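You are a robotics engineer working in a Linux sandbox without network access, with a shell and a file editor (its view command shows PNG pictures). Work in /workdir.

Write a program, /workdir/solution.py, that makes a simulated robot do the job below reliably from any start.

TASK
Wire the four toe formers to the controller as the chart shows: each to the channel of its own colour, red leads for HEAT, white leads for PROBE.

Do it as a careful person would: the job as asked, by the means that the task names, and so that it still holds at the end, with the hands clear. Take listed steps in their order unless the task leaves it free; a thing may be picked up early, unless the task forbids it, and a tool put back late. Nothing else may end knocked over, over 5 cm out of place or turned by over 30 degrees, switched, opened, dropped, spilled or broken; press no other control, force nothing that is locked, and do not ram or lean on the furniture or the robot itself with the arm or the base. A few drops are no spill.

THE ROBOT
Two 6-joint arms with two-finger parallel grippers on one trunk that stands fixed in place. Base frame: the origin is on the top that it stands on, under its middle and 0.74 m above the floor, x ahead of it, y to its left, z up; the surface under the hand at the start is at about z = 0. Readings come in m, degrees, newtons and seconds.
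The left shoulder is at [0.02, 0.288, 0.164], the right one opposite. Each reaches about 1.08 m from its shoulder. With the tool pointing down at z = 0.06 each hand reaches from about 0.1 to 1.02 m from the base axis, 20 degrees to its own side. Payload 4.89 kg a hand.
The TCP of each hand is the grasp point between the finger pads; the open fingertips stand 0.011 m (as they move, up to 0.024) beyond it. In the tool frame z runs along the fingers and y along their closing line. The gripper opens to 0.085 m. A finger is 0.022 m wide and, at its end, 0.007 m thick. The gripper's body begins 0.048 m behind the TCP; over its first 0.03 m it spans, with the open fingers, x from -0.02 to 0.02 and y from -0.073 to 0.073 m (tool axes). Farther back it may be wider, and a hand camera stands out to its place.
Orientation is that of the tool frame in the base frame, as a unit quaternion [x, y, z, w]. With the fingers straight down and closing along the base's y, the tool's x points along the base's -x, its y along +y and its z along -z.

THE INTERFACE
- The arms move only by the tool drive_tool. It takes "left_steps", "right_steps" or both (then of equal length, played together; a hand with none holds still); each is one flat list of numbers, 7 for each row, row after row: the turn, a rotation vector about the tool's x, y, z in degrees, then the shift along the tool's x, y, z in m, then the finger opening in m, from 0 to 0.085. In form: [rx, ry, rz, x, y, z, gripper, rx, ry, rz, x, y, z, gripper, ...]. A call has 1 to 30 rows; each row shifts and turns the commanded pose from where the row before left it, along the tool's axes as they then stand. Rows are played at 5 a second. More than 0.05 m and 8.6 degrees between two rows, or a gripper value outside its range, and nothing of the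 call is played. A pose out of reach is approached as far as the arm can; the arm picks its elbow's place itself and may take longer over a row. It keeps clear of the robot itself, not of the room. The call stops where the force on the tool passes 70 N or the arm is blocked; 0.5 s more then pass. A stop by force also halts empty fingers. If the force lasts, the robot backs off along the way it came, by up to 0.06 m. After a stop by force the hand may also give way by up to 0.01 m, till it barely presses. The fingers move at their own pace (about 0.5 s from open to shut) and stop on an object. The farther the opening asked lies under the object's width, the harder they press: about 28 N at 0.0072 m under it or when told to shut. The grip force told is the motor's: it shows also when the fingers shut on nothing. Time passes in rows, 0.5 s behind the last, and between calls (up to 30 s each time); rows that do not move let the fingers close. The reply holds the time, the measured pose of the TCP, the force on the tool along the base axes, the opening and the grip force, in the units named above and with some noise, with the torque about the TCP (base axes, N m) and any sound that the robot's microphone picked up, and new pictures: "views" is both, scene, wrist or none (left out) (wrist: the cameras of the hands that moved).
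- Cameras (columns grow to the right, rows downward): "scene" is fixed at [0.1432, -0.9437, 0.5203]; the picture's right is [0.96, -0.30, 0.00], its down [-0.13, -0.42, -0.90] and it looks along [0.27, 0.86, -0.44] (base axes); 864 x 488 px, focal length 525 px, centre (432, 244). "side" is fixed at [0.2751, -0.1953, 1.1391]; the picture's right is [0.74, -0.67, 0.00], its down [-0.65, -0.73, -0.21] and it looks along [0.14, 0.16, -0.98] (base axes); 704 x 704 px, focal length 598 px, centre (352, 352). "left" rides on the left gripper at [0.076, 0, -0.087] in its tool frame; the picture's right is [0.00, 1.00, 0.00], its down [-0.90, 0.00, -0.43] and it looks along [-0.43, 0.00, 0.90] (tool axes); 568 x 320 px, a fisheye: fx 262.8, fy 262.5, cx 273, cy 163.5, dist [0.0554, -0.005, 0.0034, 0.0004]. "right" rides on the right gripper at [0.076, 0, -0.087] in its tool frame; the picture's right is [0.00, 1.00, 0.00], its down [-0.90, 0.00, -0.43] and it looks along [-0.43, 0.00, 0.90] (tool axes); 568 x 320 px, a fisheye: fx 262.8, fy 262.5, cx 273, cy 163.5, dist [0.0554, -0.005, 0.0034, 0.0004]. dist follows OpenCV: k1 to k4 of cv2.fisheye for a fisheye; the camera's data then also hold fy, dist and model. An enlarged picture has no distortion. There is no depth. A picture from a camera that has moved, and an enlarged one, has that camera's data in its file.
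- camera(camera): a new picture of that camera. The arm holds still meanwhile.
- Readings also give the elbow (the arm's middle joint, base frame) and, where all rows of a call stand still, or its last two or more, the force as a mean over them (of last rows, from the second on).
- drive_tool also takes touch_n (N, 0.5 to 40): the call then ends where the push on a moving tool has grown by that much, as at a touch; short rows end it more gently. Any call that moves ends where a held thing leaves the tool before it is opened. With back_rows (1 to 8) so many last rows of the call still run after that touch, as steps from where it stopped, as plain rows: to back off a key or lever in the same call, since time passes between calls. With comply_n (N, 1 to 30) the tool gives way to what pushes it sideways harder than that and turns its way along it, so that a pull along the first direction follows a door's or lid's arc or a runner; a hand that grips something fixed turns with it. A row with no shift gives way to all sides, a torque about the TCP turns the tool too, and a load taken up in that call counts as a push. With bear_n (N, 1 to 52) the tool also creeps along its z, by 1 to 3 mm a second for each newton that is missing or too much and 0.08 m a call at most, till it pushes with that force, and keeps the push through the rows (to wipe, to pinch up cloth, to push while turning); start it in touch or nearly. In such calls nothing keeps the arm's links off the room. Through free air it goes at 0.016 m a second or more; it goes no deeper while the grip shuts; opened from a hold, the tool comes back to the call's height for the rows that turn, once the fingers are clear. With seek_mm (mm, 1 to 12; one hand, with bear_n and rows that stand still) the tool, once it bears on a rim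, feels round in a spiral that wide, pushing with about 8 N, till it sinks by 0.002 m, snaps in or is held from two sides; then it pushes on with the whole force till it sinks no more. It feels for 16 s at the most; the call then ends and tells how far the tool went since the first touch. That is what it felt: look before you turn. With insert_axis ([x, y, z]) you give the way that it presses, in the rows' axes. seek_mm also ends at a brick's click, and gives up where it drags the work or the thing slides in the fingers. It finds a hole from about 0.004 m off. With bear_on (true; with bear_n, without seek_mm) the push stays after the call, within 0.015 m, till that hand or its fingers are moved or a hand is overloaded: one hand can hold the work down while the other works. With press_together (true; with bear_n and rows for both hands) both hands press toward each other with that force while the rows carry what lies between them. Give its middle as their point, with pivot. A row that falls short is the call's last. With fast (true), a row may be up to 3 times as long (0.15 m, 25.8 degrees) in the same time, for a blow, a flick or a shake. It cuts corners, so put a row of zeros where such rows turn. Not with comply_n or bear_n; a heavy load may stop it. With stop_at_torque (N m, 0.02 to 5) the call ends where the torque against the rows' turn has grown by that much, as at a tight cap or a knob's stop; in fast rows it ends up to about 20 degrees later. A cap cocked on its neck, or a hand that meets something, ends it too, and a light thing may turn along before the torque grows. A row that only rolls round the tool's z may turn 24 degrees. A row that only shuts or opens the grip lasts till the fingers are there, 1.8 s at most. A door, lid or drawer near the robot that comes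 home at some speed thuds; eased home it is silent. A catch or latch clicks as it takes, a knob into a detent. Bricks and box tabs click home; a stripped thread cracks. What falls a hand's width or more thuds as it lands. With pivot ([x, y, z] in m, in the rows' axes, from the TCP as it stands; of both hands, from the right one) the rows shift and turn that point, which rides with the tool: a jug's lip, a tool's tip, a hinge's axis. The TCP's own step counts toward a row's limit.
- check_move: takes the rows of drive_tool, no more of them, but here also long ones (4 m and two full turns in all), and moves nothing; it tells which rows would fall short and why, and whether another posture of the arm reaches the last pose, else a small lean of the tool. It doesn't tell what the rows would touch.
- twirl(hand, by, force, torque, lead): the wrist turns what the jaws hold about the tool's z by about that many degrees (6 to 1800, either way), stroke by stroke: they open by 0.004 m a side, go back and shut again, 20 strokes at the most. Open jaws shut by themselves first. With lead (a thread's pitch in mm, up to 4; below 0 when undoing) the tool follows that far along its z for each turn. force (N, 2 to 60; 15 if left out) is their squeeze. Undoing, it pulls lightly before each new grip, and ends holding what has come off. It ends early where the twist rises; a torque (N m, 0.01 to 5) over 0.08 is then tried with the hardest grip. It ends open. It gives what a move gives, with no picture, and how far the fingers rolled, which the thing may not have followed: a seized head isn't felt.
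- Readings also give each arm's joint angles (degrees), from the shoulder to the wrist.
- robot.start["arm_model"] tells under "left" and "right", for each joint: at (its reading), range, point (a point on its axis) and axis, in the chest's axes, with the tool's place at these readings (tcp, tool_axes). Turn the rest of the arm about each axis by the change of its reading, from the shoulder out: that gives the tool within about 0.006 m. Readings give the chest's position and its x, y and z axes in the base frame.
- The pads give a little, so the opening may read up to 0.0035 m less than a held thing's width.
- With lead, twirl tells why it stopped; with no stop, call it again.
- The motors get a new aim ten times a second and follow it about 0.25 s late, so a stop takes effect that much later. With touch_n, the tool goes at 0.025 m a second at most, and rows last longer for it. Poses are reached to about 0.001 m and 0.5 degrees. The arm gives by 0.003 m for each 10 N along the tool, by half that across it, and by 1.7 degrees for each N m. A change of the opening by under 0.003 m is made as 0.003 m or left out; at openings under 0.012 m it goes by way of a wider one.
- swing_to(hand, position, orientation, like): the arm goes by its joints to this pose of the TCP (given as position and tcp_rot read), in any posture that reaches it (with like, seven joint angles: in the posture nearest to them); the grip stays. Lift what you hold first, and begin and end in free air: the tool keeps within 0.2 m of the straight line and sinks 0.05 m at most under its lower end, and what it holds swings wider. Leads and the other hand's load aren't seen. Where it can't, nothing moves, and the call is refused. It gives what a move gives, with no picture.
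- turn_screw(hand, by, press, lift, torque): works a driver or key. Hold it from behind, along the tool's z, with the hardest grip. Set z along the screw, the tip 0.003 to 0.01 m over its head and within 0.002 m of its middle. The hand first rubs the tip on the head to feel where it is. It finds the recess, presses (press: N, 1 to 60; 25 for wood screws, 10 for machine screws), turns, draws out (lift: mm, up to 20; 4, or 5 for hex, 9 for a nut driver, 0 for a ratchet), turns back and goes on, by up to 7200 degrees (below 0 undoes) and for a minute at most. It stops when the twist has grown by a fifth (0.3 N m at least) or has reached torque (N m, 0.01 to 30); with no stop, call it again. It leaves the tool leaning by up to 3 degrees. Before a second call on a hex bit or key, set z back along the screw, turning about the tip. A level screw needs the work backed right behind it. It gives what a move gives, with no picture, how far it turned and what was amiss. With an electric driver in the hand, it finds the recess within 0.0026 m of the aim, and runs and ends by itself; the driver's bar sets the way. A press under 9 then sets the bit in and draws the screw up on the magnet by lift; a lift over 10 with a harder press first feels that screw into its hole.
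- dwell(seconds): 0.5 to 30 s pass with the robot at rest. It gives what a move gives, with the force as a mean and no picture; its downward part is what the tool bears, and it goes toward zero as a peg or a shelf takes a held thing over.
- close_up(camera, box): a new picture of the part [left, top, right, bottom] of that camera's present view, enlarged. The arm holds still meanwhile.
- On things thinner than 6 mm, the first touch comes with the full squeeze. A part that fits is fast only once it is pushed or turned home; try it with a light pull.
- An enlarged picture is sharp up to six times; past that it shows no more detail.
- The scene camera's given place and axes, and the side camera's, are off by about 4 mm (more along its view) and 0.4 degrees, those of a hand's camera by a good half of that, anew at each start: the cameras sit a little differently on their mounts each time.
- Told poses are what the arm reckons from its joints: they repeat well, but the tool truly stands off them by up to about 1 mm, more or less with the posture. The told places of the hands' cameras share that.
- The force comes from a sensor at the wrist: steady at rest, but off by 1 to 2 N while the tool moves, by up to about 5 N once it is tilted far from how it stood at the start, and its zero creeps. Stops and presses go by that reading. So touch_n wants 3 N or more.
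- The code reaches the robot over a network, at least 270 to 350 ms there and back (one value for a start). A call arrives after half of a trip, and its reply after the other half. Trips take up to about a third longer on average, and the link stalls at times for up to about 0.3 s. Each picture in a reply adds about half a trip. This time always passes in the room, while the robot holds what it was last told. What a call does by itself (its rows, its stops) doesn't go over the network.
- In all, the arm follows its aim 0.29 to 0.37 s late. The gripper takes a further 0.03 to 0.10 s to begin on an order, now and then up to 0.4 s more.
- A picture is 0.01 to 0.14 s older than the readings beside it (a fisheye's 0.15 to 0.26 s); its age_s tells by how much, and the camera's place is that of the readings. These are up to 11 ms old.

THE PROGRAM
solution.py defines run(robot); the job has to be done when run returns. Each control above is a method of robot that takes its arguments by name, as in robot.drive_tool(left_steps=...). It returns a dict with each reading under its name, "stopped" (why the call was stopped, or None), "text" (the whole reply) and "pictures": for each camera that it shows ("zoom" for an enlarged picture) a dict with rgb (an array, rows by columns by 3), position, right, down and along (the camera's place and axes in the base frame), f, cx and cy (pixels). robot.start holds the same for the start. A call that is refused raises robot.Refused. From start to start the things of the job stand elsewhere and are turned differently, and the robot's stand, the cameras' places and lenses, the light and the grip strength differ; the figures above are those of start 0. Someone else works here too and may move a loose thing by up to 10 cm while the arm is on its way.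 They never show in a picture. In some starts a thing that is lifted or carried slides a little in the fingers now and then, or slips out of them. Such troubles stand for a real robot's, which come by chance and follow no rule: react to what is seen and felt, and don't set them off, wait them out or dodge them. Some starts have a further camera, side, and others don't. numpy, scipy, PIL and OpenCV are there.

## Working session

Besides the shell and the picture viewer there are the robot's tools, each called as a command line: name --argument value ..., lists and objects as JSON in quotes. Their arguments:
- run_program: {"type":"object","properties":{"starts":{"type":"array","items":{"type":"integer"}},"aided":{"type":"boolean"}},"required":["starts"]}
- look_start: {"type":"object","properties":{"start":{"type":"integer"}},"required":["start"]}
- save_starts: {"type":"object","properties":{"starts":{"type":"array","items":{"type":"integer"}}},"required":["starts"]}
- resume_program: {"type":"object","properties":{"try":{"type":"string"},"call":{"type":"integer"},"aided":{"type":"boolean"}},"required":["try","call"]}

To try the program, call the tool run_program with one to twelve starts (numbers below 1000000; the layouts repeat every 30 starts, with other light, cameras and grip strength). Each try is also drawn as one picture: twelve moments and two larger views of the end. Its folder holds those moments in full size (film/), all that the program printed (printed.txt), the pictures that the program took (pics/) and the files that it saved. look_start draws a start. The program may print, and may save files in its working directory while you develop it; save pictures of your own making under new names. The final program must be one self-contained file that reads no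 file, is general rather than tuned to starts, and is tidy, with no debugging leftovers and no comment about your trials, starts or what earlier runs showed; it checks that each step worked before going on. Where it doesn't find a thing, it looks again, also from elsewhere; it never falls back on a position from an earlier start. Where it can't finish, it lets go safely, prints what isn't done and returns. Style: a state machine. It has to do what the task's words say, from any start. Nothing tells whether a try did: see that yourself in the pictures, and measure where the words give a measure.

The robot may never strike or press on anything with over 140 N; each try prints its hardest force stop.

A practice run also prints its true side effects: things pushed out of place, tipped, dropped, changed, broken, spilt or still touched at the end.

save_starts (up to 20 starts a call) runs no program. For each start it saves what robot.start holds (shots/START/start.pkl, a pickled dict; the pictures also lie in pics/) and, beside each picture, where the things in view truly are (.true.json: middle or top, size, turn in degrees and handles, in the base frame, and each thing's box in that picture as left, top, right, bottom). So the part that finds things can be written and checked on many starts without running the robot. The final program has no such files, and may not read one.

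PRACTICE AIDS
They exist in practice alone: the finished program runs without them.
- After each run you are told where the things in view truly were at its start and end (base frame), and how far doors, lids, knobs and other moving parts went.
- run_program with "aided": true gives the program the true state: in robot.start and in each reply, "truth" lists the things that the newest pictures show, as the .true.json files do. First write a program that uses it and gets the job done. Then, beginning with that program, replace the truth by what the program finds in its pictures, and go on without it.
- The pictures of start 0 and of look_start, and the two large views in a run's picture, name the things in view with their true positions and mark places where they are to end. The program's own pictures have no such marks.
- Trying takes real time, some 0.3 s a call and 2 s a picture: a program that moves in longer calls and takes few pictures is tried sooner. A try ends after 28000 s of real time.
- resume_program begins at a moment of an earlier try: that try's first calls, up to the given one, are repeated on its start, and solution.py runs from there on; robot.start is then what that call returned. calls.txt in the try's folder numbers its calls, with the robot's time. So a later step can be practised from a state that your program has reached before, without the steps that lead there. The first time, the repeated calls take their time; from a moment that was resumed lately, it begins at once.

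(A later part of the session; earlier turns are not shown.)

```bash
cd /workdir && cat src/h_job.py
```

```text
# ---------------------------------------------------------------- the job

class State(Enum):
    CALIBRATE = auto()      # find where the hand cameras truly sit
    FIND_SOCKETS = auto()   # find the sockets and pair them by colour
    SURVEY = auto()         # find the plugs and which of them share a lead
    CHOOSE = auto()         # pick the next plug and where it goes
    INSPECT = auto()        # look at that plug from close by and plan the grasp
    TAKE = auto()
    CARRY = auto()
    INSERT = auto()
    RELEASE = auto()
    PUT_DOWN = auto()       # lay the held plug on a free spot
    TUG = auto()            # pull a plug that cannot be taken to a free spot by its cable
    VERIFY = auto()         # see that every socket holds its plug
    FINISH = auto()


class Wiring:
    """The state machine. Each state is a method that returns the next state."""

    # Where the camera looks from, one after another while something is not found: (depth, outward) from the row.
    VIEWPOINTS = [(-0.175, 0.25), (-0.20, 0.12), (-0.15, 0.37), (-0.24, 0.25), (-0.18, -0.03)]

    def __init__(self, robot):
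        self.robot = robot
        self.arms = {1: Arm(robot, "left"), -1: Arm(robot, "right")}
        self.side = 1
        self.row, self.links = None, []
        self.bench, self.loose, self.leads, self.anchors = None, [], [], {}
        self.known_pairs = []
        self.turns, self.fruitless_looks = 0, 0
        self.troubles = []      # places where a grasp failed or was not possible
        self.planner, self.step, self.grasp, self.hold = None, None, None, None

    def run(self):
        state = State.CALIBRATE
        while state is not None:
            state = getattr(self, state.name.lower())()

    @property
    def arm(self):
        return self.arms[self.side]

    def open_links(self, side):
        return [link for link in self.links if link.side == side and link.free and link.setbacks < MAX_SETBACKS]

    def setback(self, what):
        self.step.link.setbacks += 1
        print(f"{self.step.link.name}: {what}")

    # ------------------------------------------------------------ looking

    def calibrate(self):
        for side, arm in self.arms.items():
            for x, y, z in ((0.33, 0.17, 0.12), (0.33, 0.10, 0.16), (0.36, 0.22, 0.22)):
                arm.move(Pose(np.array([x, side * y, z])), opening=0.03, rest=2)
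                if arm.calibrate():
                    break
            self.park(arm)
        return State.FIND_SOCKETS

    def find_sockets(self):
        ports = []
        for x, y in ((0.36, 0.17), (0.33, 0.30), (0.40, 0.10), (0.30, 0.20)):
            for side, arm in self.arms.items():
                arm.move(Pose(np.array([x, side * y, 0.21]), tilt=20.0), opening=0.085, rest=2)
                ports = merge_ports(ports + find_ports(arm.look(
                    [(x + 0.13, side * y + shift, SOCKET_HEIGHT) for shift in (-0.27, 0.27)])))
                self.park(arm)
            pairs = pair_by_colour(ports)
            if pairs:
                self.row = Row(ports)
                self.links = make_links(self.row, pairs)
                return State.SURVEY
        return State.FINISH

    def park(self, arm):
        """Takes an arm up and out of the other one's way."""
        arm.rise()
        arm.move(Pose(np.array([0.38, arm.side * 0.46, 0.40])), rest=0)

    def view_bench(self, depth, outward):
        """Maps this side of the bench, and notes which of its plugs still sit in their sockets."""
        eye = self.row.point(depth, self.side * outward, 0.0)
        self.arm.rise()
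        self.arm.move(self.arm.camera_over(eye, SURVEY_EYE), opening=0.085, rest=2)
        corners = np.array([(-0.21, 0, 0), (0.27, 0, 0), (0, -0.21, 0), (0, 0.21, 0)])
        pictures = [self.arm.look(eye + [0, shift, 0] + corners) for shift in (-0.19 * self.side, 0.19 * self.side)]
        self.bench = Bench(pictures, eye - [0.22, 0.40, 0], eye + [0.31, 0.40, 0], 0.001, self.row)
        for socket in self.sockets():
            if socket.pushed_home and abs(socket.place[1] - eye[1]) < 0.28:
                socket.filled = self.bench.shows_seated(socket.plug())

    def sockets(self):
        return [socket for link in self.links for socket in link.sockets]

    def loose_plugs(self, bench, kind):
        seated = [bench.flatten(socket.plug().centre) for socket in self.sockets() if socket.filled and socket.kind == kind]
        return [plug for plug in bench.find_plugs(kind)
                if all(gap(plug.centre, place) > (0.016 if plug.score > 0.65 else 0.028) for place in seated)]

    def survey(self):
        if not self.open_links(self.side):
            return State.VERIFY
        self.view_bench(*self.VIEWPOINTS[self.fruitless_looks])
        self.loose, self.leads, self.anchors = [], [], {}
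        for kind in KINDS:
            plugs = self.loose_plugs(self.bench, kind)[:9]
            self.loose += plugs
            for link in self.links:
                for socket in link.sockets:
                    if link.kind == kind and socket.filled and link.free:
                        plugs.append(Plug(kind, self.bench.flatten(socket.plug().centre), socket.yaw))
                        self.anchors[socket] = plugs[-1]
            self.leads += find_leads(self.bench, plugs, self.known_pairs)
        self.known_pairs = [(a.centre, b.centre) for a, b in self.leads]
        return State.CHOOSE

    def verify(self):
        if any(socket.pushed_home for link in self.links if link.side == self.side for socket in link.sockets):
            self.view_bench(-0.175, 0.17)
        if self.open_links(self.side):
            return State.SURVEY
        self.park(self.arm)
        self.side, self.turns, self.fruitless_looks = -self.side, self.turns + 1, 0
        for link in self.links:
            link.setbacks = 0
        if self.turns == MAX_TURNS or not any(link.free for link in self.links):
            return State.FINISH
        return State.SURVEY

    # ------------------------------------------------------------ planning

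    def choose(self):
        links = self.open_links(self.side)
        if not links:
            return State.VERIFY
        self.planner = Planner(self.row, self.arm, self.bench, self.links, self.loose, self.troubles)
        leads = [left_first(lead) for lead in self.leads if all(plug in self.loose for plug in lead)]
        begun = [link for link in links if len(link.free) == 1]
        if begun:
            self.step = self.planner.clear_way(begun[0], leads) or self.second_plug(begun[0])
        else:
            self.step = self.planner.first_step(links, [lead for lead in leads if self.is_ours(lead, links)], leads)
        if self.step:
            self.fruitless_looks = 0
            return State.INSPECT
        self.fruitless_looks += 1
        if self.fruitless_looks == len(self.VIEWPOINTS):
            self.fruitless_looks = 0
            for link in begun[:1] or links:
                link.setbacks = MAX_SETBACKS
        return State.SURVEY

    def second_plug(self, link):
        anchor = next(socket for socket in link.sockets if socket.filled)
        for a, b in self.leads + [lead[::-1] for lead in self.leads]:
            if a is self.anchors[anchor] and b in self.loose:
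                return Step(link, b, a, link.free[0])
        return None

    def is_ours(self, lead, links):
        """Whether a lead is one of the outermost of its colour, which the open links of this side need."""
        def outward(plug):
            return self.side * self.row.across(plug.centre)

        beyond = [plug for plug in self.loose if plug.kind == lead[0].kind and plug not in lead and plug.score > 0.6
                  and outward(plug) > (outward(lead[0]) + outward(lead[1])) / 2]
        return len(beyond) < 2 * sum(link.kind == lead[0].kind for link in links)

    def obstacles(self, plugs):
        """Points on what the hand must not touch: the housings, loose plugs, seated ones and their stiff cable ends."""
        seated = [socket.plug().outline(0.024) for socket in self.sockets() if socket.filled]
        return np.concatenate([self.row.roof()] + seated + [plug.outline() for plug in plugs if plug.score > 0.6])

    def entry_for(self, view, pose, height, obstacles):
        """Where the shut fingers can come down beside the cables over a pose, to slide in at the given height."""
        for spot in view.bare_spots(pose)[:60]:
            entry = Pose(at_height(spot, clearing(height, pose.tilt)), pose.yaw, pose.tilt)
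            halfway = entry.shifted(at_height(pose.tip - spot, 0) / 2)
            if not entry.touches(obstacles, 0.0) and not halfway.touches(obstacles, 0.0):
                return entry
        return pose.at_height(clearing(height, pose.tilt))

    def plan_grasp(self, view, plug, obstacles):
        """The least crowded grasp of a plug that is in reach and has nothing in the hand's way, if there is one."""
        clutter = view.clutter(plug)
        failed_before = self.planner.troubles_at(plug.centre) > 0
        overhung = view.area(clutter, plug, -0.028, 0.042, 0.018) > 12
        crowding = {(along, opening): view.crowding(clutter, plug, along, opening)
                    for opening in ((0.022, 0.019) if overhung else (0.026, 0.022, 0.019)) for along in (-0.004, -0.001, -0.007)}
        for tilt in (WORK_TILT, LEAST_TILT, -4.0, -14.0, -25.0):
            for along, opening in sorted(crowding, key=lambda grip: crowding[grip] > 6):
                crowded = failed_before or crowding[along, opening] > 6
                pose = Pose(at_height(plug.at(along), clearing(CABLE_HEIGHT if crowded else BENCH_HEIGHT, tilt)), plug.yaw, tilt)
                if (tilt == LEAST_TILT and along > -0.007) or pose.touches(obstacles, opening):
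                    continue
                if not self.arm.reaches(pose.at_height(0.12), pose):
                    break
                return Grasp(pose, opening, self.entry_for(view, pose, PLUG_HEIGHT, obstacles) if crowded or overhung else None)
        return None

    def plan_pinch(self, plug, obstacles, pull):
        """A grasp of a plug's cable, near the plug and away from other things, if there is one."""
        cable = np.column_stack([plug.cable, np.zeros(len(plug.cable))])
        clutter = self.bench.clutter(plug) & ~self.bench.stroke(cable[:40], 0.008)
        places = [Plug(plug.kind, cable[i], yaw_of(cable[i - 3] - cable[i + 3])) for i in range(5, 30)]
        places.sort(key=lambda place: self.bench.crowding(clutter, place, 0.0, 0.016) + 1500 * gap(place.centre, plug.tail)
                    + 150 * self.planner.troubles_at(place.centre))
        for place, tilt in itertools.product(places, (0.0, WORK_TILT, -15.0, -28.0)):
            pose = Pose(at_height(place.centre, clearing(0.001, tilt)), wrap(place.yaw + 180 * (abs(place.yaw) > 110)), tilt)
            if not pose.touches(obstacles, 0.016) and self.arm.reaches(pose.at_height(0.12), pose, pose.shifted(pull)):
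                view = self.close_view(pose.tip, pose.yaw)
                found = view.find_cable(place)
                pose = pose.shifted(found.centre - place.centre)
                overhung = view.area(view.clutter(found), found, -0.014, 0.014, 0.014) > 30
                return Grasp(pose, 0.016, self.entry_for(view, pose, PLUG_HEIGHT, obstacles) if overhung else None)
        return None

    # ------------------------------------------------------------ handling

    def close_view(self, point, yaw):
        self.arm.move(self.arm.camera_over(point, CLOSE_EYE, float(np.clip(yaw, -60, 60))), opening=0.026, rest=2)
        picture = self.arm.look(point + lattice([-0.055, 0.055], [-0.055, 0.055], [0]))
        return Bench([picture], point - 0.055, point + 0.055, 0.0005, self.row)

    def inspect(self):
        expected = self.step.plug
        troubles = self.planner.troubles_at(expected.centre)
        view = self.close_view(expected.centre, expected.yaw)
        plug = view.find_again(expected)
        if plug.score < 0.55:
            self.setback("the plug is not where it was seen")
            self.troubles.append(expected.centre)
            return State.TUG if troubles else State.SURVEY
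        plug.cable, self.step.plug = expected.cable, plug
        others = [other for kind in KINDS for other in self.loose_plugs(view, kind) if gap(other.centre, plug.centre) > 0.01]
        others += [other for other in self.loose if gap(other.centre, plug.centre) > 0.04]
        self.grasp = None if troubles % 3 == 2 else self.plan_grasp(view, plug, self.obstacles(others))
        if self.grasp:
            return State.TAKE
        self.troubles.append(plug.centre)
        return State.TUG if troubles else State.CHOOSE

    def holding(self):
        return abs(self.arm.width - BODY_WIDTH) < 0.0015

    def holding_pose(self, plug, pitch=0.0):
        """The pose in which the held plug lies as given, or is pitched up about the end of its pin."""
        nose = BODY_LENGTH / 2 + PIN_LENGTH[plug.kind]
        along, rise = self.hold
        offset = Rotation.from_euler("ZY", [plug.yaw, -pitch], degrees=True).apply([along - nose, 0, rise])
        return Pose(plug.at(nose) + offset, plug.yaw, self.grasp.pose.tilt + pitch)

    def take(self):
        arm, plug = self.arm, self.step.plug
        if arm.take(self.grasp) and self.holding():
            self.hold = plug.local(arm.tip)[0], arm.tip[2] - plug.centre[2]
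            return State.CARRY if self.step.socket and self.grasp.pose.tilt >= LEAST_TILT else State.PUT_DOWN
        self.setback("the grasp failed")
        self.troubles.append(plug.centre)
        arm.let_go(self.grasp.opening, warily=True)
        return State.SURVEY

    def lost(self):
        self.setback("the plug slipped out of the fingers")
        self.arm.let_go(0.022)
        return State.SURVEY

    def way_to(self, goal):
        """The poses that lift the held plug, back it off the housings and bring the hand over a goal."""
        lifted = self.arm.pose.at_height(CARRY_HEIGHT)
        clear = Pose(lifted.tip - max(0.0, self.row.depth(lifted.tip) + 0.08) * self.row.ahead, lifted.yaw, goal.tilt)
        return [lifted, clear, *self.arm.skirt(clear, goal.at_height(CARRY_HEIGHT))]

    def carry(self):
        """A mate that is dragged along from close by the housings is drawn well back from them."""
        plug, mate, socket, row = self.step.plug, self.step.mate, self.step.socket, self.row
        depth = np.clip(row.depth(plug.centre), -0.115, -0.075)
        if len(self.step.link.free) == 2 and gap(mate.centre, socket.place) > SLACK_SPAN:
            depth = np.interp(row.depth(mate.centre), [-0.12, -0.04], [-0.10, -0.15])
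        way = self.way_to(self.holding_pose(Plug(plug.kind, row.point(depth, row.across(socket.place), 0.0), row.yaw)))
        standoff = self.holding_pose(socket.plug(PIN_LENGTH[plug.kind] + 0.014))
        arrived = self.arm.move(*way, standoff.shifted(0.015 * UP), standoff, stride=0.025, rest=2)
        if not self.holding():
            return self.lost()
        if not arrived:
            self.setback("the way to the socket was not free")
            return State.PUT_DOWN
        return State.INSERT

    def insert(self):
        """A plug that hangs nose down jams, and the hand then ends up high: the next push pitches it up."""
        arm, socket, row = self.arm, self.step.socket, self.row
        picture = arm.look([socket.place + 0.016 * UP, socket.place - 0.08 * row.ahead])
        place, contrast = find_hole(picture, socket.place, socket.kind, 0.005)
        if contrast > 0.4:
            socket.place = place
        short, pitch = PIN_LENGTH[socket.kind] + 0.006, 3.0
        for attempt, force in enumerate(PUSH_FORCES):
            ready = self.holding_pose(socket.plug(short), pitch)
            if not (arm.move(ready, stride=0.01, rest=0) and self.holding()):
                break
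            if arm.push(row.ahead, force, 10.0 if attempt else 7.0):
                socket.pushed_home = socket.filled = True
                return State.RELEASE
            rise = arm.tip[2] - ready.tip[2]
            pitch = np.clip(pitch + (6.0 if rise > 0.0008 else -4.0 if rise < -0.002 else 2.0), -2.0, 15.0)
            arm.move(arm.pose.shifted((ready.tip - arm.tip) @ row.ahead * row.ahead), stride=0.01, rest=0)
        if not self.holding():
            return self.lost()
        self.setback("the plug did not snap in")
        return State.PUT_DOWN

    def note_place(self, place):
        """Keeps track of which plugs share a lead while one of them has gone to a new place."""
        self.known_pairs = [tuple(place if gap(old, self.step.plug.centre) < 0.015 else old for old in pair)
                            for pair in self.known_pairs]

    def release(self):
        self.arm.let_go(0.019)
        self.note_place(self.bench.flatten(self.step.socket.plug().centre))
        self.troubles = []
        return State.SURVEY

    def put_down(self):
        """Where the plug meets something before it reaches the bench, a spot farther from its mate is tried."""
        arm, step, row = self.arm, self.step, self.row
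        spot = self.planner.best_spot(step, self.planner.spots, row.yaw) if step.spot is None else step.spot
        away = np.sign(row.across(spot) - row.across(step.mate.centre)) * row.left
        pitch = min(0.0, LEAST_TILT - self.grasp.pose.tilt) * (gap(spot, arm.base) < nearest_reach(WORK_TILT) + 0.01)
        for _ in range(3):
            goal = self.holding_pose(Plug(step.plug.kind, spot, row.yaw), pitch)
            arm.move(*self.way_to(goal), goal.shifted(0.017 * UP), stride=0.025, rest=0)
            if not self.holding():
                return self.lost()
            arm.move(arm.pose.at_height(goal.tip[2]), stride=0.004, touch_n=3.0)
            if arm.tip[2] < goal.tip[2] + 0.006:
                break
            spot = spot + 0.022 * away
        step.link.setbacks += 0.5
        self.note_place(spot)
        arm.let_go(0.022)
        return State.SURVEY

    def tug(self):
        arm, plug = self.arm, self.step.plug
        self.setback("the plug is hemmed in; pulling it clear")
        spots = plug.at(*lattice(span(-0.075, -0.02, 0.005), span(-0.05, 0.05, 0.005)).T)
        pull = self.planner.best_spot(self.step, spots, plug.yaw) - plug.centre + 0.004 * UP
        obstacles = self.obstacles([other for other in self.loose if gap(other.centre, plug.centre) > 0.01])
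        pinch = self.plan_pinch(plug, obstacles, pull)
        if pinch is None:
            return State.SURVEY
        self.troubles.append(pinch.pose.tip)
        if arm.take(pinch) and 0.001 < arm.width < 0.009:
            here = arm.pose
            if not arm.move(here.shifted(0.004 * UP), here.shifted(pull), stride=0.003, rest=0, touch_n=4.0):
                arm.move(arm.pose.shifted(-0.2 * at_height(pull, 0)), stride=0.005, rest=0)
        arm.let_go(pinch.opening, warily=True)
        return State.SURVEY

    def finish(self):
        if not self.links:
            print("Not done: the sockets of the four formers and their channels were not found.")
        for link in self.links:
            if link.free:
                print(f"Not done: {link.name}")
        return None


def run(robot):
    Wiring(robot).run()
```

```bash
cd /workdir && cat src/f_arm.py src/b_geom.py src/c_calib.py
```

```text
# ---------------------------------------------------------------- arms

@dataclass
class Pose:
    """Where the hand is: the point between the fingertips, its heading and its tilt."""
    tip: np.ndarray
    yaw: float = 0.0
    tilt: float = 0.0

    @property
    def rotation(self):
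        return tool_rotation(self.yaw, self.tilt)

    @property
    def tcp(self):
        return self.tip - self.rotation.apply([0, 0, PAD_REACH])

    def shifted(self, shift):
        return Pose(self.tip + shift, self.yaw, self.tilt)

    def at_height(self, z):
        return Pose(at_height(self.tip, z), self.yaw, self.tilt)

    def touches(self, points, opening):
        """Whether the hand would meet any of the points on its way down to this pose."""
        half = opening / 2
        sections = [(0.000, 0.005, 0.012, half + 0.008), (0.005, 0.012, 0.012, half + 0.012),     # from, to (up the
                    (0.012, 0.035, 0.014, half + 0.015), (0.035, 0.060, 0.019, half + 0.034),     # tool), half depth,
                    (0.060, 0.100, 0.022, 0.070), (0.100, 0.300, 0.045, 0.070)]                   # half width
        for lift in (0.0, 0.03, 0.06):
            x, y, z = self.rotation.inv().apply(points - self.tip - lift * UP).T
            hit = (-z > 0.09) & (x > 0) & (x < 0.115) & (np.abs(y) < 0.03)
            for low, high, depth, width in sections:
                hit |= (low < -z) & (-z <= high) & (np.abs(x) < depth) & (np.abs(y) < width)
            if hit.any():
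                return True
        return False


def clearing(height, tilt):
    """The height of the fingertips at which their lowest edge is at the given one."""
    return height + PAD_HALF_WIDTH * np.sin(np.radians(abs(tilt)))


def nearest_reach(tilt):
    """How near to the axis of its base an arm can take a plug that points ahead."""
    return 0.26 + 0.005 * tilt


@dataclass
class Grasp:
    """Where the fingers close. With an entry, they come down shut there and push hanging cables aside on the way."""
    pose: Pose
    opening: float
    entry: Pose = None


class Arm:
    """One arm with its gripper and hand camera. It keeps track of the commanded pose."""

    def __init__(self, robot, name):
        self.robot, self.name, self.reply = robot, name, robot.start
        self.side = 1 if name == "left" else -1
        self.position, self.rotation = self.measured()
        self.opening = 0.085
        self.lens = robot.start["pictures"][name]
        self.eye = self.rotation.inv().apply(self.lens["position"] - self.position)
        self.eye_axes = self.rotation.inv().apply([self.lens[axis] for axis in ("right", "down", "along")])
        self.eye_error = np.zeros(3)
        self.base = np.array(robot.start["chest position"]) + robot.start["arm_model"][name]["point"][0]

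    def reading(self, key):
        return np.array(self.reply[f"{self.name}_{key}"], float)

    @property
    def pose(self):
        """The commanded pose."""
        along, across = self.rotation.apply([[0, 0, 1], [0, 1, 0]])
        yaw = yaw_of(across) - 90.0
        tilt = np.degrees(np.arctan2(along @ heading_axes(yaw)[0], -along[2]))
        return Pose(self.position + PAD_REACH * along, wrap(yaw), tilt)

    def measured(self):
        return self.reading("position"), Rotation.from_quat(self.reading("tcp_rot"))

    @property
    def tip(self):
        position, rotation = self.measured()
        return position + rotation.apply([0, 0, PAD_REACH])

    @property
    def width(self):
        return float(self.reading("grip_width"))

    def rows(self, poses, stride, turn=8.0):
        """The rows that lead through the poses in straight lines."""
        rows, position, rotation = [], self.position, self.rotation
        for pose in poses:
            shift, spin = pose.tcp - position, (rotation.inv() * pose.rotation).as_rotvec()
            count = int(max(1, np.ceil(np.linalg.norm(shift) / stride), np.ceil(np.degrees(np.linalg.norm(spin)) / turn)))
            for _ in range(count):
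                rows.append([*np.degrees(spin / count), *rotation.inv().apply(shift / count), self.opening])
                rotation = rotation * Rotation.from_rotvec(spin / count)
            position = pose.tcp
        return rows

    def still(self, count):
        return [[0, 0, 0, 0, 0, 0, self.opening]] * count

    def steps(self, rows):
        return {f"{self.name}_steps": [float(value) for row in rows for value in row]}

    def drive(self, rows, **options):
        """Plays rows; tells whether they all ran."""
        for first in range(0, len(rows), 30):
            self.reply = self.robot.drive_tool(**self.steps(rows[first:first + 30]), views="none", **options)
            if self.reply["stopped"]:
                self.position, self.rotation = self.measured()
                return False
        return True

    def move(self, *poses, opening=None, stride=0.045, rest=1, **options):
        """Goes through the poses; tells whether the last one was reached."""
        if opening is not None:
            self.opening = opening
        if not self.drive(self.rows(poses, stride) + self.still(rest), **options):
            return False
        self.position, self.rotation = poses[-1].tcp, poses[-1].rotation
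        position, rotation = self.measured()
        if np.linalg.norm(position - self.position) > 0.005 or (rotation.inv() * self.rotation).magnitude() > 0.05:
            self.position, self.rotation = position, rotation
            return False
        return True

    def reaches(self, *poses):
        return "fall short" not in self.robot.check_move(**self.steps(self.rows(poses, 0.3, 60.0)))["text"]

    def grip(self, opening):
        self.opening = opening
        self.drive(self.still(2))

    def take(self, grasp):
        """Brings the fingers down to a grasp and shuts them; tells whether they got there."""
        pose, entry = grasp.pose, grasp.entry
        if entry:
            free = (self.move(entry.at_height(0.12), entry.at_height(0.042), opening=0.0, rest=0)
                    and self.move(entry, pose.at_height(entry.tip[2]), stride=0.005, rest=0, touch_n=7.0))
            self.grip(grasp.opening)
        else:
            free = self.move(pose.at_height(0.12), pose.at_height(0.024), opening=grasp.opening, rest=0)
        unloaded = self.reading("contact_force")[2]
        if free and not self.move(pose, stride=0.004, rest=2, touch_n=5.0):
            self.move(self.pose.shifted(0.001 * UP), rest=2)
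        if not free or self.tip[2] > pose.tip[2] + 0.0045 or self.reading("contact_force")[2] > unloaded + 2.0:
            return False
        self.grip(0.0)
        return True

    def let_go(self, opening, warily=False):
        """Opens a little and lifts off; warily, it rises so slowly that a cable round the fingers slides off them."""
        self.grip(opening)
        self.move(self.pose.shifted(0.03 * UP), stride=0.015, rest=0)
        for _ in range(5 * warily):
            if self.move(self.pose.at_height(FREE_HEIGHT), stride=0.006, rest=0, touch_n=5.0):
                break

    def rise(self):
        """Goes straight up out of the cables, with the fingers as they are."""
        if self.pose.tip[2] < FREE_HEIGHT - 0.01:
            self.move(self.pose.at_height(FREE_HEIGHT), stride=0.03, rest=0)

    def skirt(self, start, end):
        """Poses from one to another that keep out of the ring round the arm's base where it cannot reach."""
        poses = []
        for share in span(0.25, 1.0, 0.25):
            tip = start.tip + share * (end.tip - start.tip)
            tip = tip + at_height(tip - self.base, 0) * max(0.0, nearest_reach(end.tilt) / gap(tip, self.base) - 1)
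            poses.append(Pose(tip, start.yaw + share * (end.yaw - start.yaw), end.tilt))
        return poses

    def push(self, direction, force, search):
        """Presses along a direction and feels round for a hole; tells whether a snap was heard."""
        axis = [float(value) for value in self.rotation.inv().apply(direction)]
        self.drive(self.still(2), bear_n=force, seek_mm=search, insert_axis=axis)
        self.position, self.rotation = self.measured()
        return "snap" in self.reply["text"]

    def camera_over(self, point, height, yaw=0.0):
        """The upright pose that puts the hand camera straight above a point."""
        offset = tool_rotation(yaw).apply(self.eye - [0, 0, PAD_REACH])
        return Pose(at_height(point, height) - offset, yaw)

    def look(self, points):
        """An enlarged picture that just takes in the given points."""
        position, rotation = self.measured()
        q = (np.array(points, float) - position - rotation.apply(self.eye)) @ rotation.apply(self.eye_axes).T
        flat = q[:, :2] / q[:, 2:]
        middle, half = (flat.min(0) + flat.max(0)) / 2, np.ptp(flat, axis=0).max() / 2
        edges = middle + [[-half, 0], [half, 0]]
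        radius = np.linalg.norm(edges, axis=1, keepdims=True)
        angle = np.arctan(radius)
        bent = angle * np.polyval([*self.lens["dist"][::-1], 1.0], angle ** 2)
        pixels = edges / radius * bent * self.lens["f"] + [self.lens["cx"], self.lens["cy"]]
        height, width = self.lens["rgb"].shape[:2]
        row = int(np.clip(pixels[:, 1].mean(), 6, height - 6))
        box = [int(max(pixels[0, 0], 0)), row - 5, int(min(pixels[1, 0], width)), row + 5]
        reply = self.robot.close_up(camera=self.name, box=box)
        return Picture(reply["pictures"]["zoom"], rotation.apply(self.eye_error))

    def calibrate(self):
        """Finds where the hand camera truly sits; tells whether the fingers were made out."""
        position, rotation = self.measured()
        self.eye_error = np.zeros(3)
        picture = self.look(position + rotation.apply([[0, -0.035, 0.015], [0, 0.035, 0.015]]))
        error, contrast = camera_offset(picture, position, rotation, self.opening)
        if contrast > 0.2:
            self.eye_error = error
        return contrast > 0.2


# ---------------------------------------------------------------- geometry

def heading_axes(yaw):
    """The level unit vectors along and to the left of a heading."""
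    c, s = np.cos(np.radians(yaw)), np.sin(np.radians(yaw))
    return np.array([c, s, 0.0]), np.array([-s, c, 0.0])


def yaw_of(vector):
    return float(np.degrees(np.arctan2(vector[1], vector[0])))


def wrap(angle):
    return (angle + 180.0) % 360.0 - 180.0


def at_height(point, z):
    return np.array([point[0], point[1], z])


def gap(a, b):
    """The distance between points as seen from above."""
    return np.linalg.norm(a[..., :2] - b[..., :2], axis=-1)


def ramp(value, full):
    """Rises from 0 to 1 while the value goes from 0 to `full`."""
    return np.clip(value / full, 0, 1)


def lattice(*axes):
    """All combinations of the given coordinates, one point to a row."""
    return np.stack(np.meshgrid(*axes, indexing="ij"), -1).reshape(-1, len(axes))


def span(low, high, step):
    return np.linspace(low, high, int(round((high - low) / step)) + 1)


def tool_rotation(yaw=0.0, tilt=0.0):
    """Fingers down, camera behind them; `tilt` swings the fingertips towards the heading."""
    return Rotation.from_euler("ZY", [yaw, -tilt], degrees=True) * Rotation.from_quat([0, 1, 0, 0])


def sample(image, uv):
    """Values of a one-channel image at (column, row) positions."""
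    return map_coordinates(image, [uv[..., 1], uv[..., 0]], order=1, mode="nearest")


def blur(image, sigma):
    return cv2.GaussianBlur(image, (0, 0), sigma)


class Picture:
    """An enlarged (undistorted) picture with its camera."""

    def __init__(self, data, shift=0.0):
        self.rgb = data["rgb"].astype(np.float32) + 4.0
        self.position = np.array(data["position"], float) + shift
        self.axes = np.array([data["right"], data["down"], data["along"]], float)
        self.focal, self.centre = data["f"], np.array([data["cx"], data["cy"]]) - 0.5

    def project(self, points):
        q = (points - self.position) @ self.axes.T
        return self.centre + self.focal * q[..., :2] / np.maximum(q[..., 2:], 1e-3)

    def on_plane(self, uv, point, normal):
        """Where the ray through a pixel meets a plane."""
        ray = np.append((np.asarray(uv) - self.centre) / self.focal, 1.0) @ self.axes
        return self.position + ray * ((point - self.position) @ normal) / (ray @ normal)

    def warp(self, points):
        """The colours at a grid of points, and which of them lie within the picture."""
        uv = self.project(points).astype(np.float32)
        inside = np.all((uv >= 1) & (uv <= np.array(self.rgb.shape[1::-1]) - 2), axis=-1)
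        return cv2.remap(self.rgb, uv[..., 0], uv[..., 1], cv2.INTER_LINEAR,
                         borderMode=cv2.BORDER_REPLICATE), inside


def redness(rgb):
    """About 1 on red plastic and 0 on all other colours here."""
    ratio = np.log(rgb[..., 0] / np.maximum(rgb[..., 1], rgb[..., 2]))
    return np.clip((ratio - 0.25) / 0.5, 0, 1)


# ---------------------------------------------------------------- hand camera

def pad_edges(opening):
    """Points on the outline of the finger pads (tool frame), and for each a step to its brighter side."""
    inner, outer = opening / 2 - 0.0002, opening / 2 + PAD_THICKNESS
    back, tip, root = PAD_HALF_WIDTH, PAD_REACH, PAD_REACH - PAD_LENGTH
    edges = [((back - 0.0016, inner + 0.001, tip - 0.0005), (back - 0.0016, outer - 0.001, tip - 0.0005), (1, 0, 1)),
             ((-back, inner, tip - 0.008), (-back, inner, root + 0.003), (0, -1, 0)),
             ((-0.006, inner, tip), (0.006, inner, tip), (0, -1, 0)),
             ((back, inner + 0.003, root), (back, outer - 0.001, root), (0, 0, 1))]
    points, steps = [], []
    for (start, end, step), side in itertools.product(edges, (1, -1)):
        points.append(np.linspace(start, end, 8) * [1, side, 1])
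        steps.append(np.tile(np.array(step) * [1, side, 1], (8, 1)))
    return np.concatenate(points), np.concatenate(steps) * 0.0003


def camera_offset(picture, position, rotation, opening):
    """How far the camera truly sits from its told place (tool frame), judged by the finger pads."""
    points, steps = pad_edges(opening)
    light = np.log(picture.rgb.mean(-1))

    def contrast(image, offsets):
        def level(where):
            seen = rotation.apply((where[None] - offsets[:, None]).reshape(-1, 3)) + position
            return sample(image, picture.project(seen)).reshape(len(offsets), -1)
        return np.clip(level(points + steps) - level(points - steps), -0.1, 0.5).mean(1)

    coarse = lattice(*[span(-0.008, 0.008, 0.0005)] * 3)
    best = coarse[np.argmax(contrast(blur(light, 3.0), coarse))]
    fine = best + lattice(*[span(-0.0012, 0.0012, 0.0001)] * 3)
    score = contrast(blur(light, 1.2), fine)
    return fine[np.argmax(score)], float(score.max())
```

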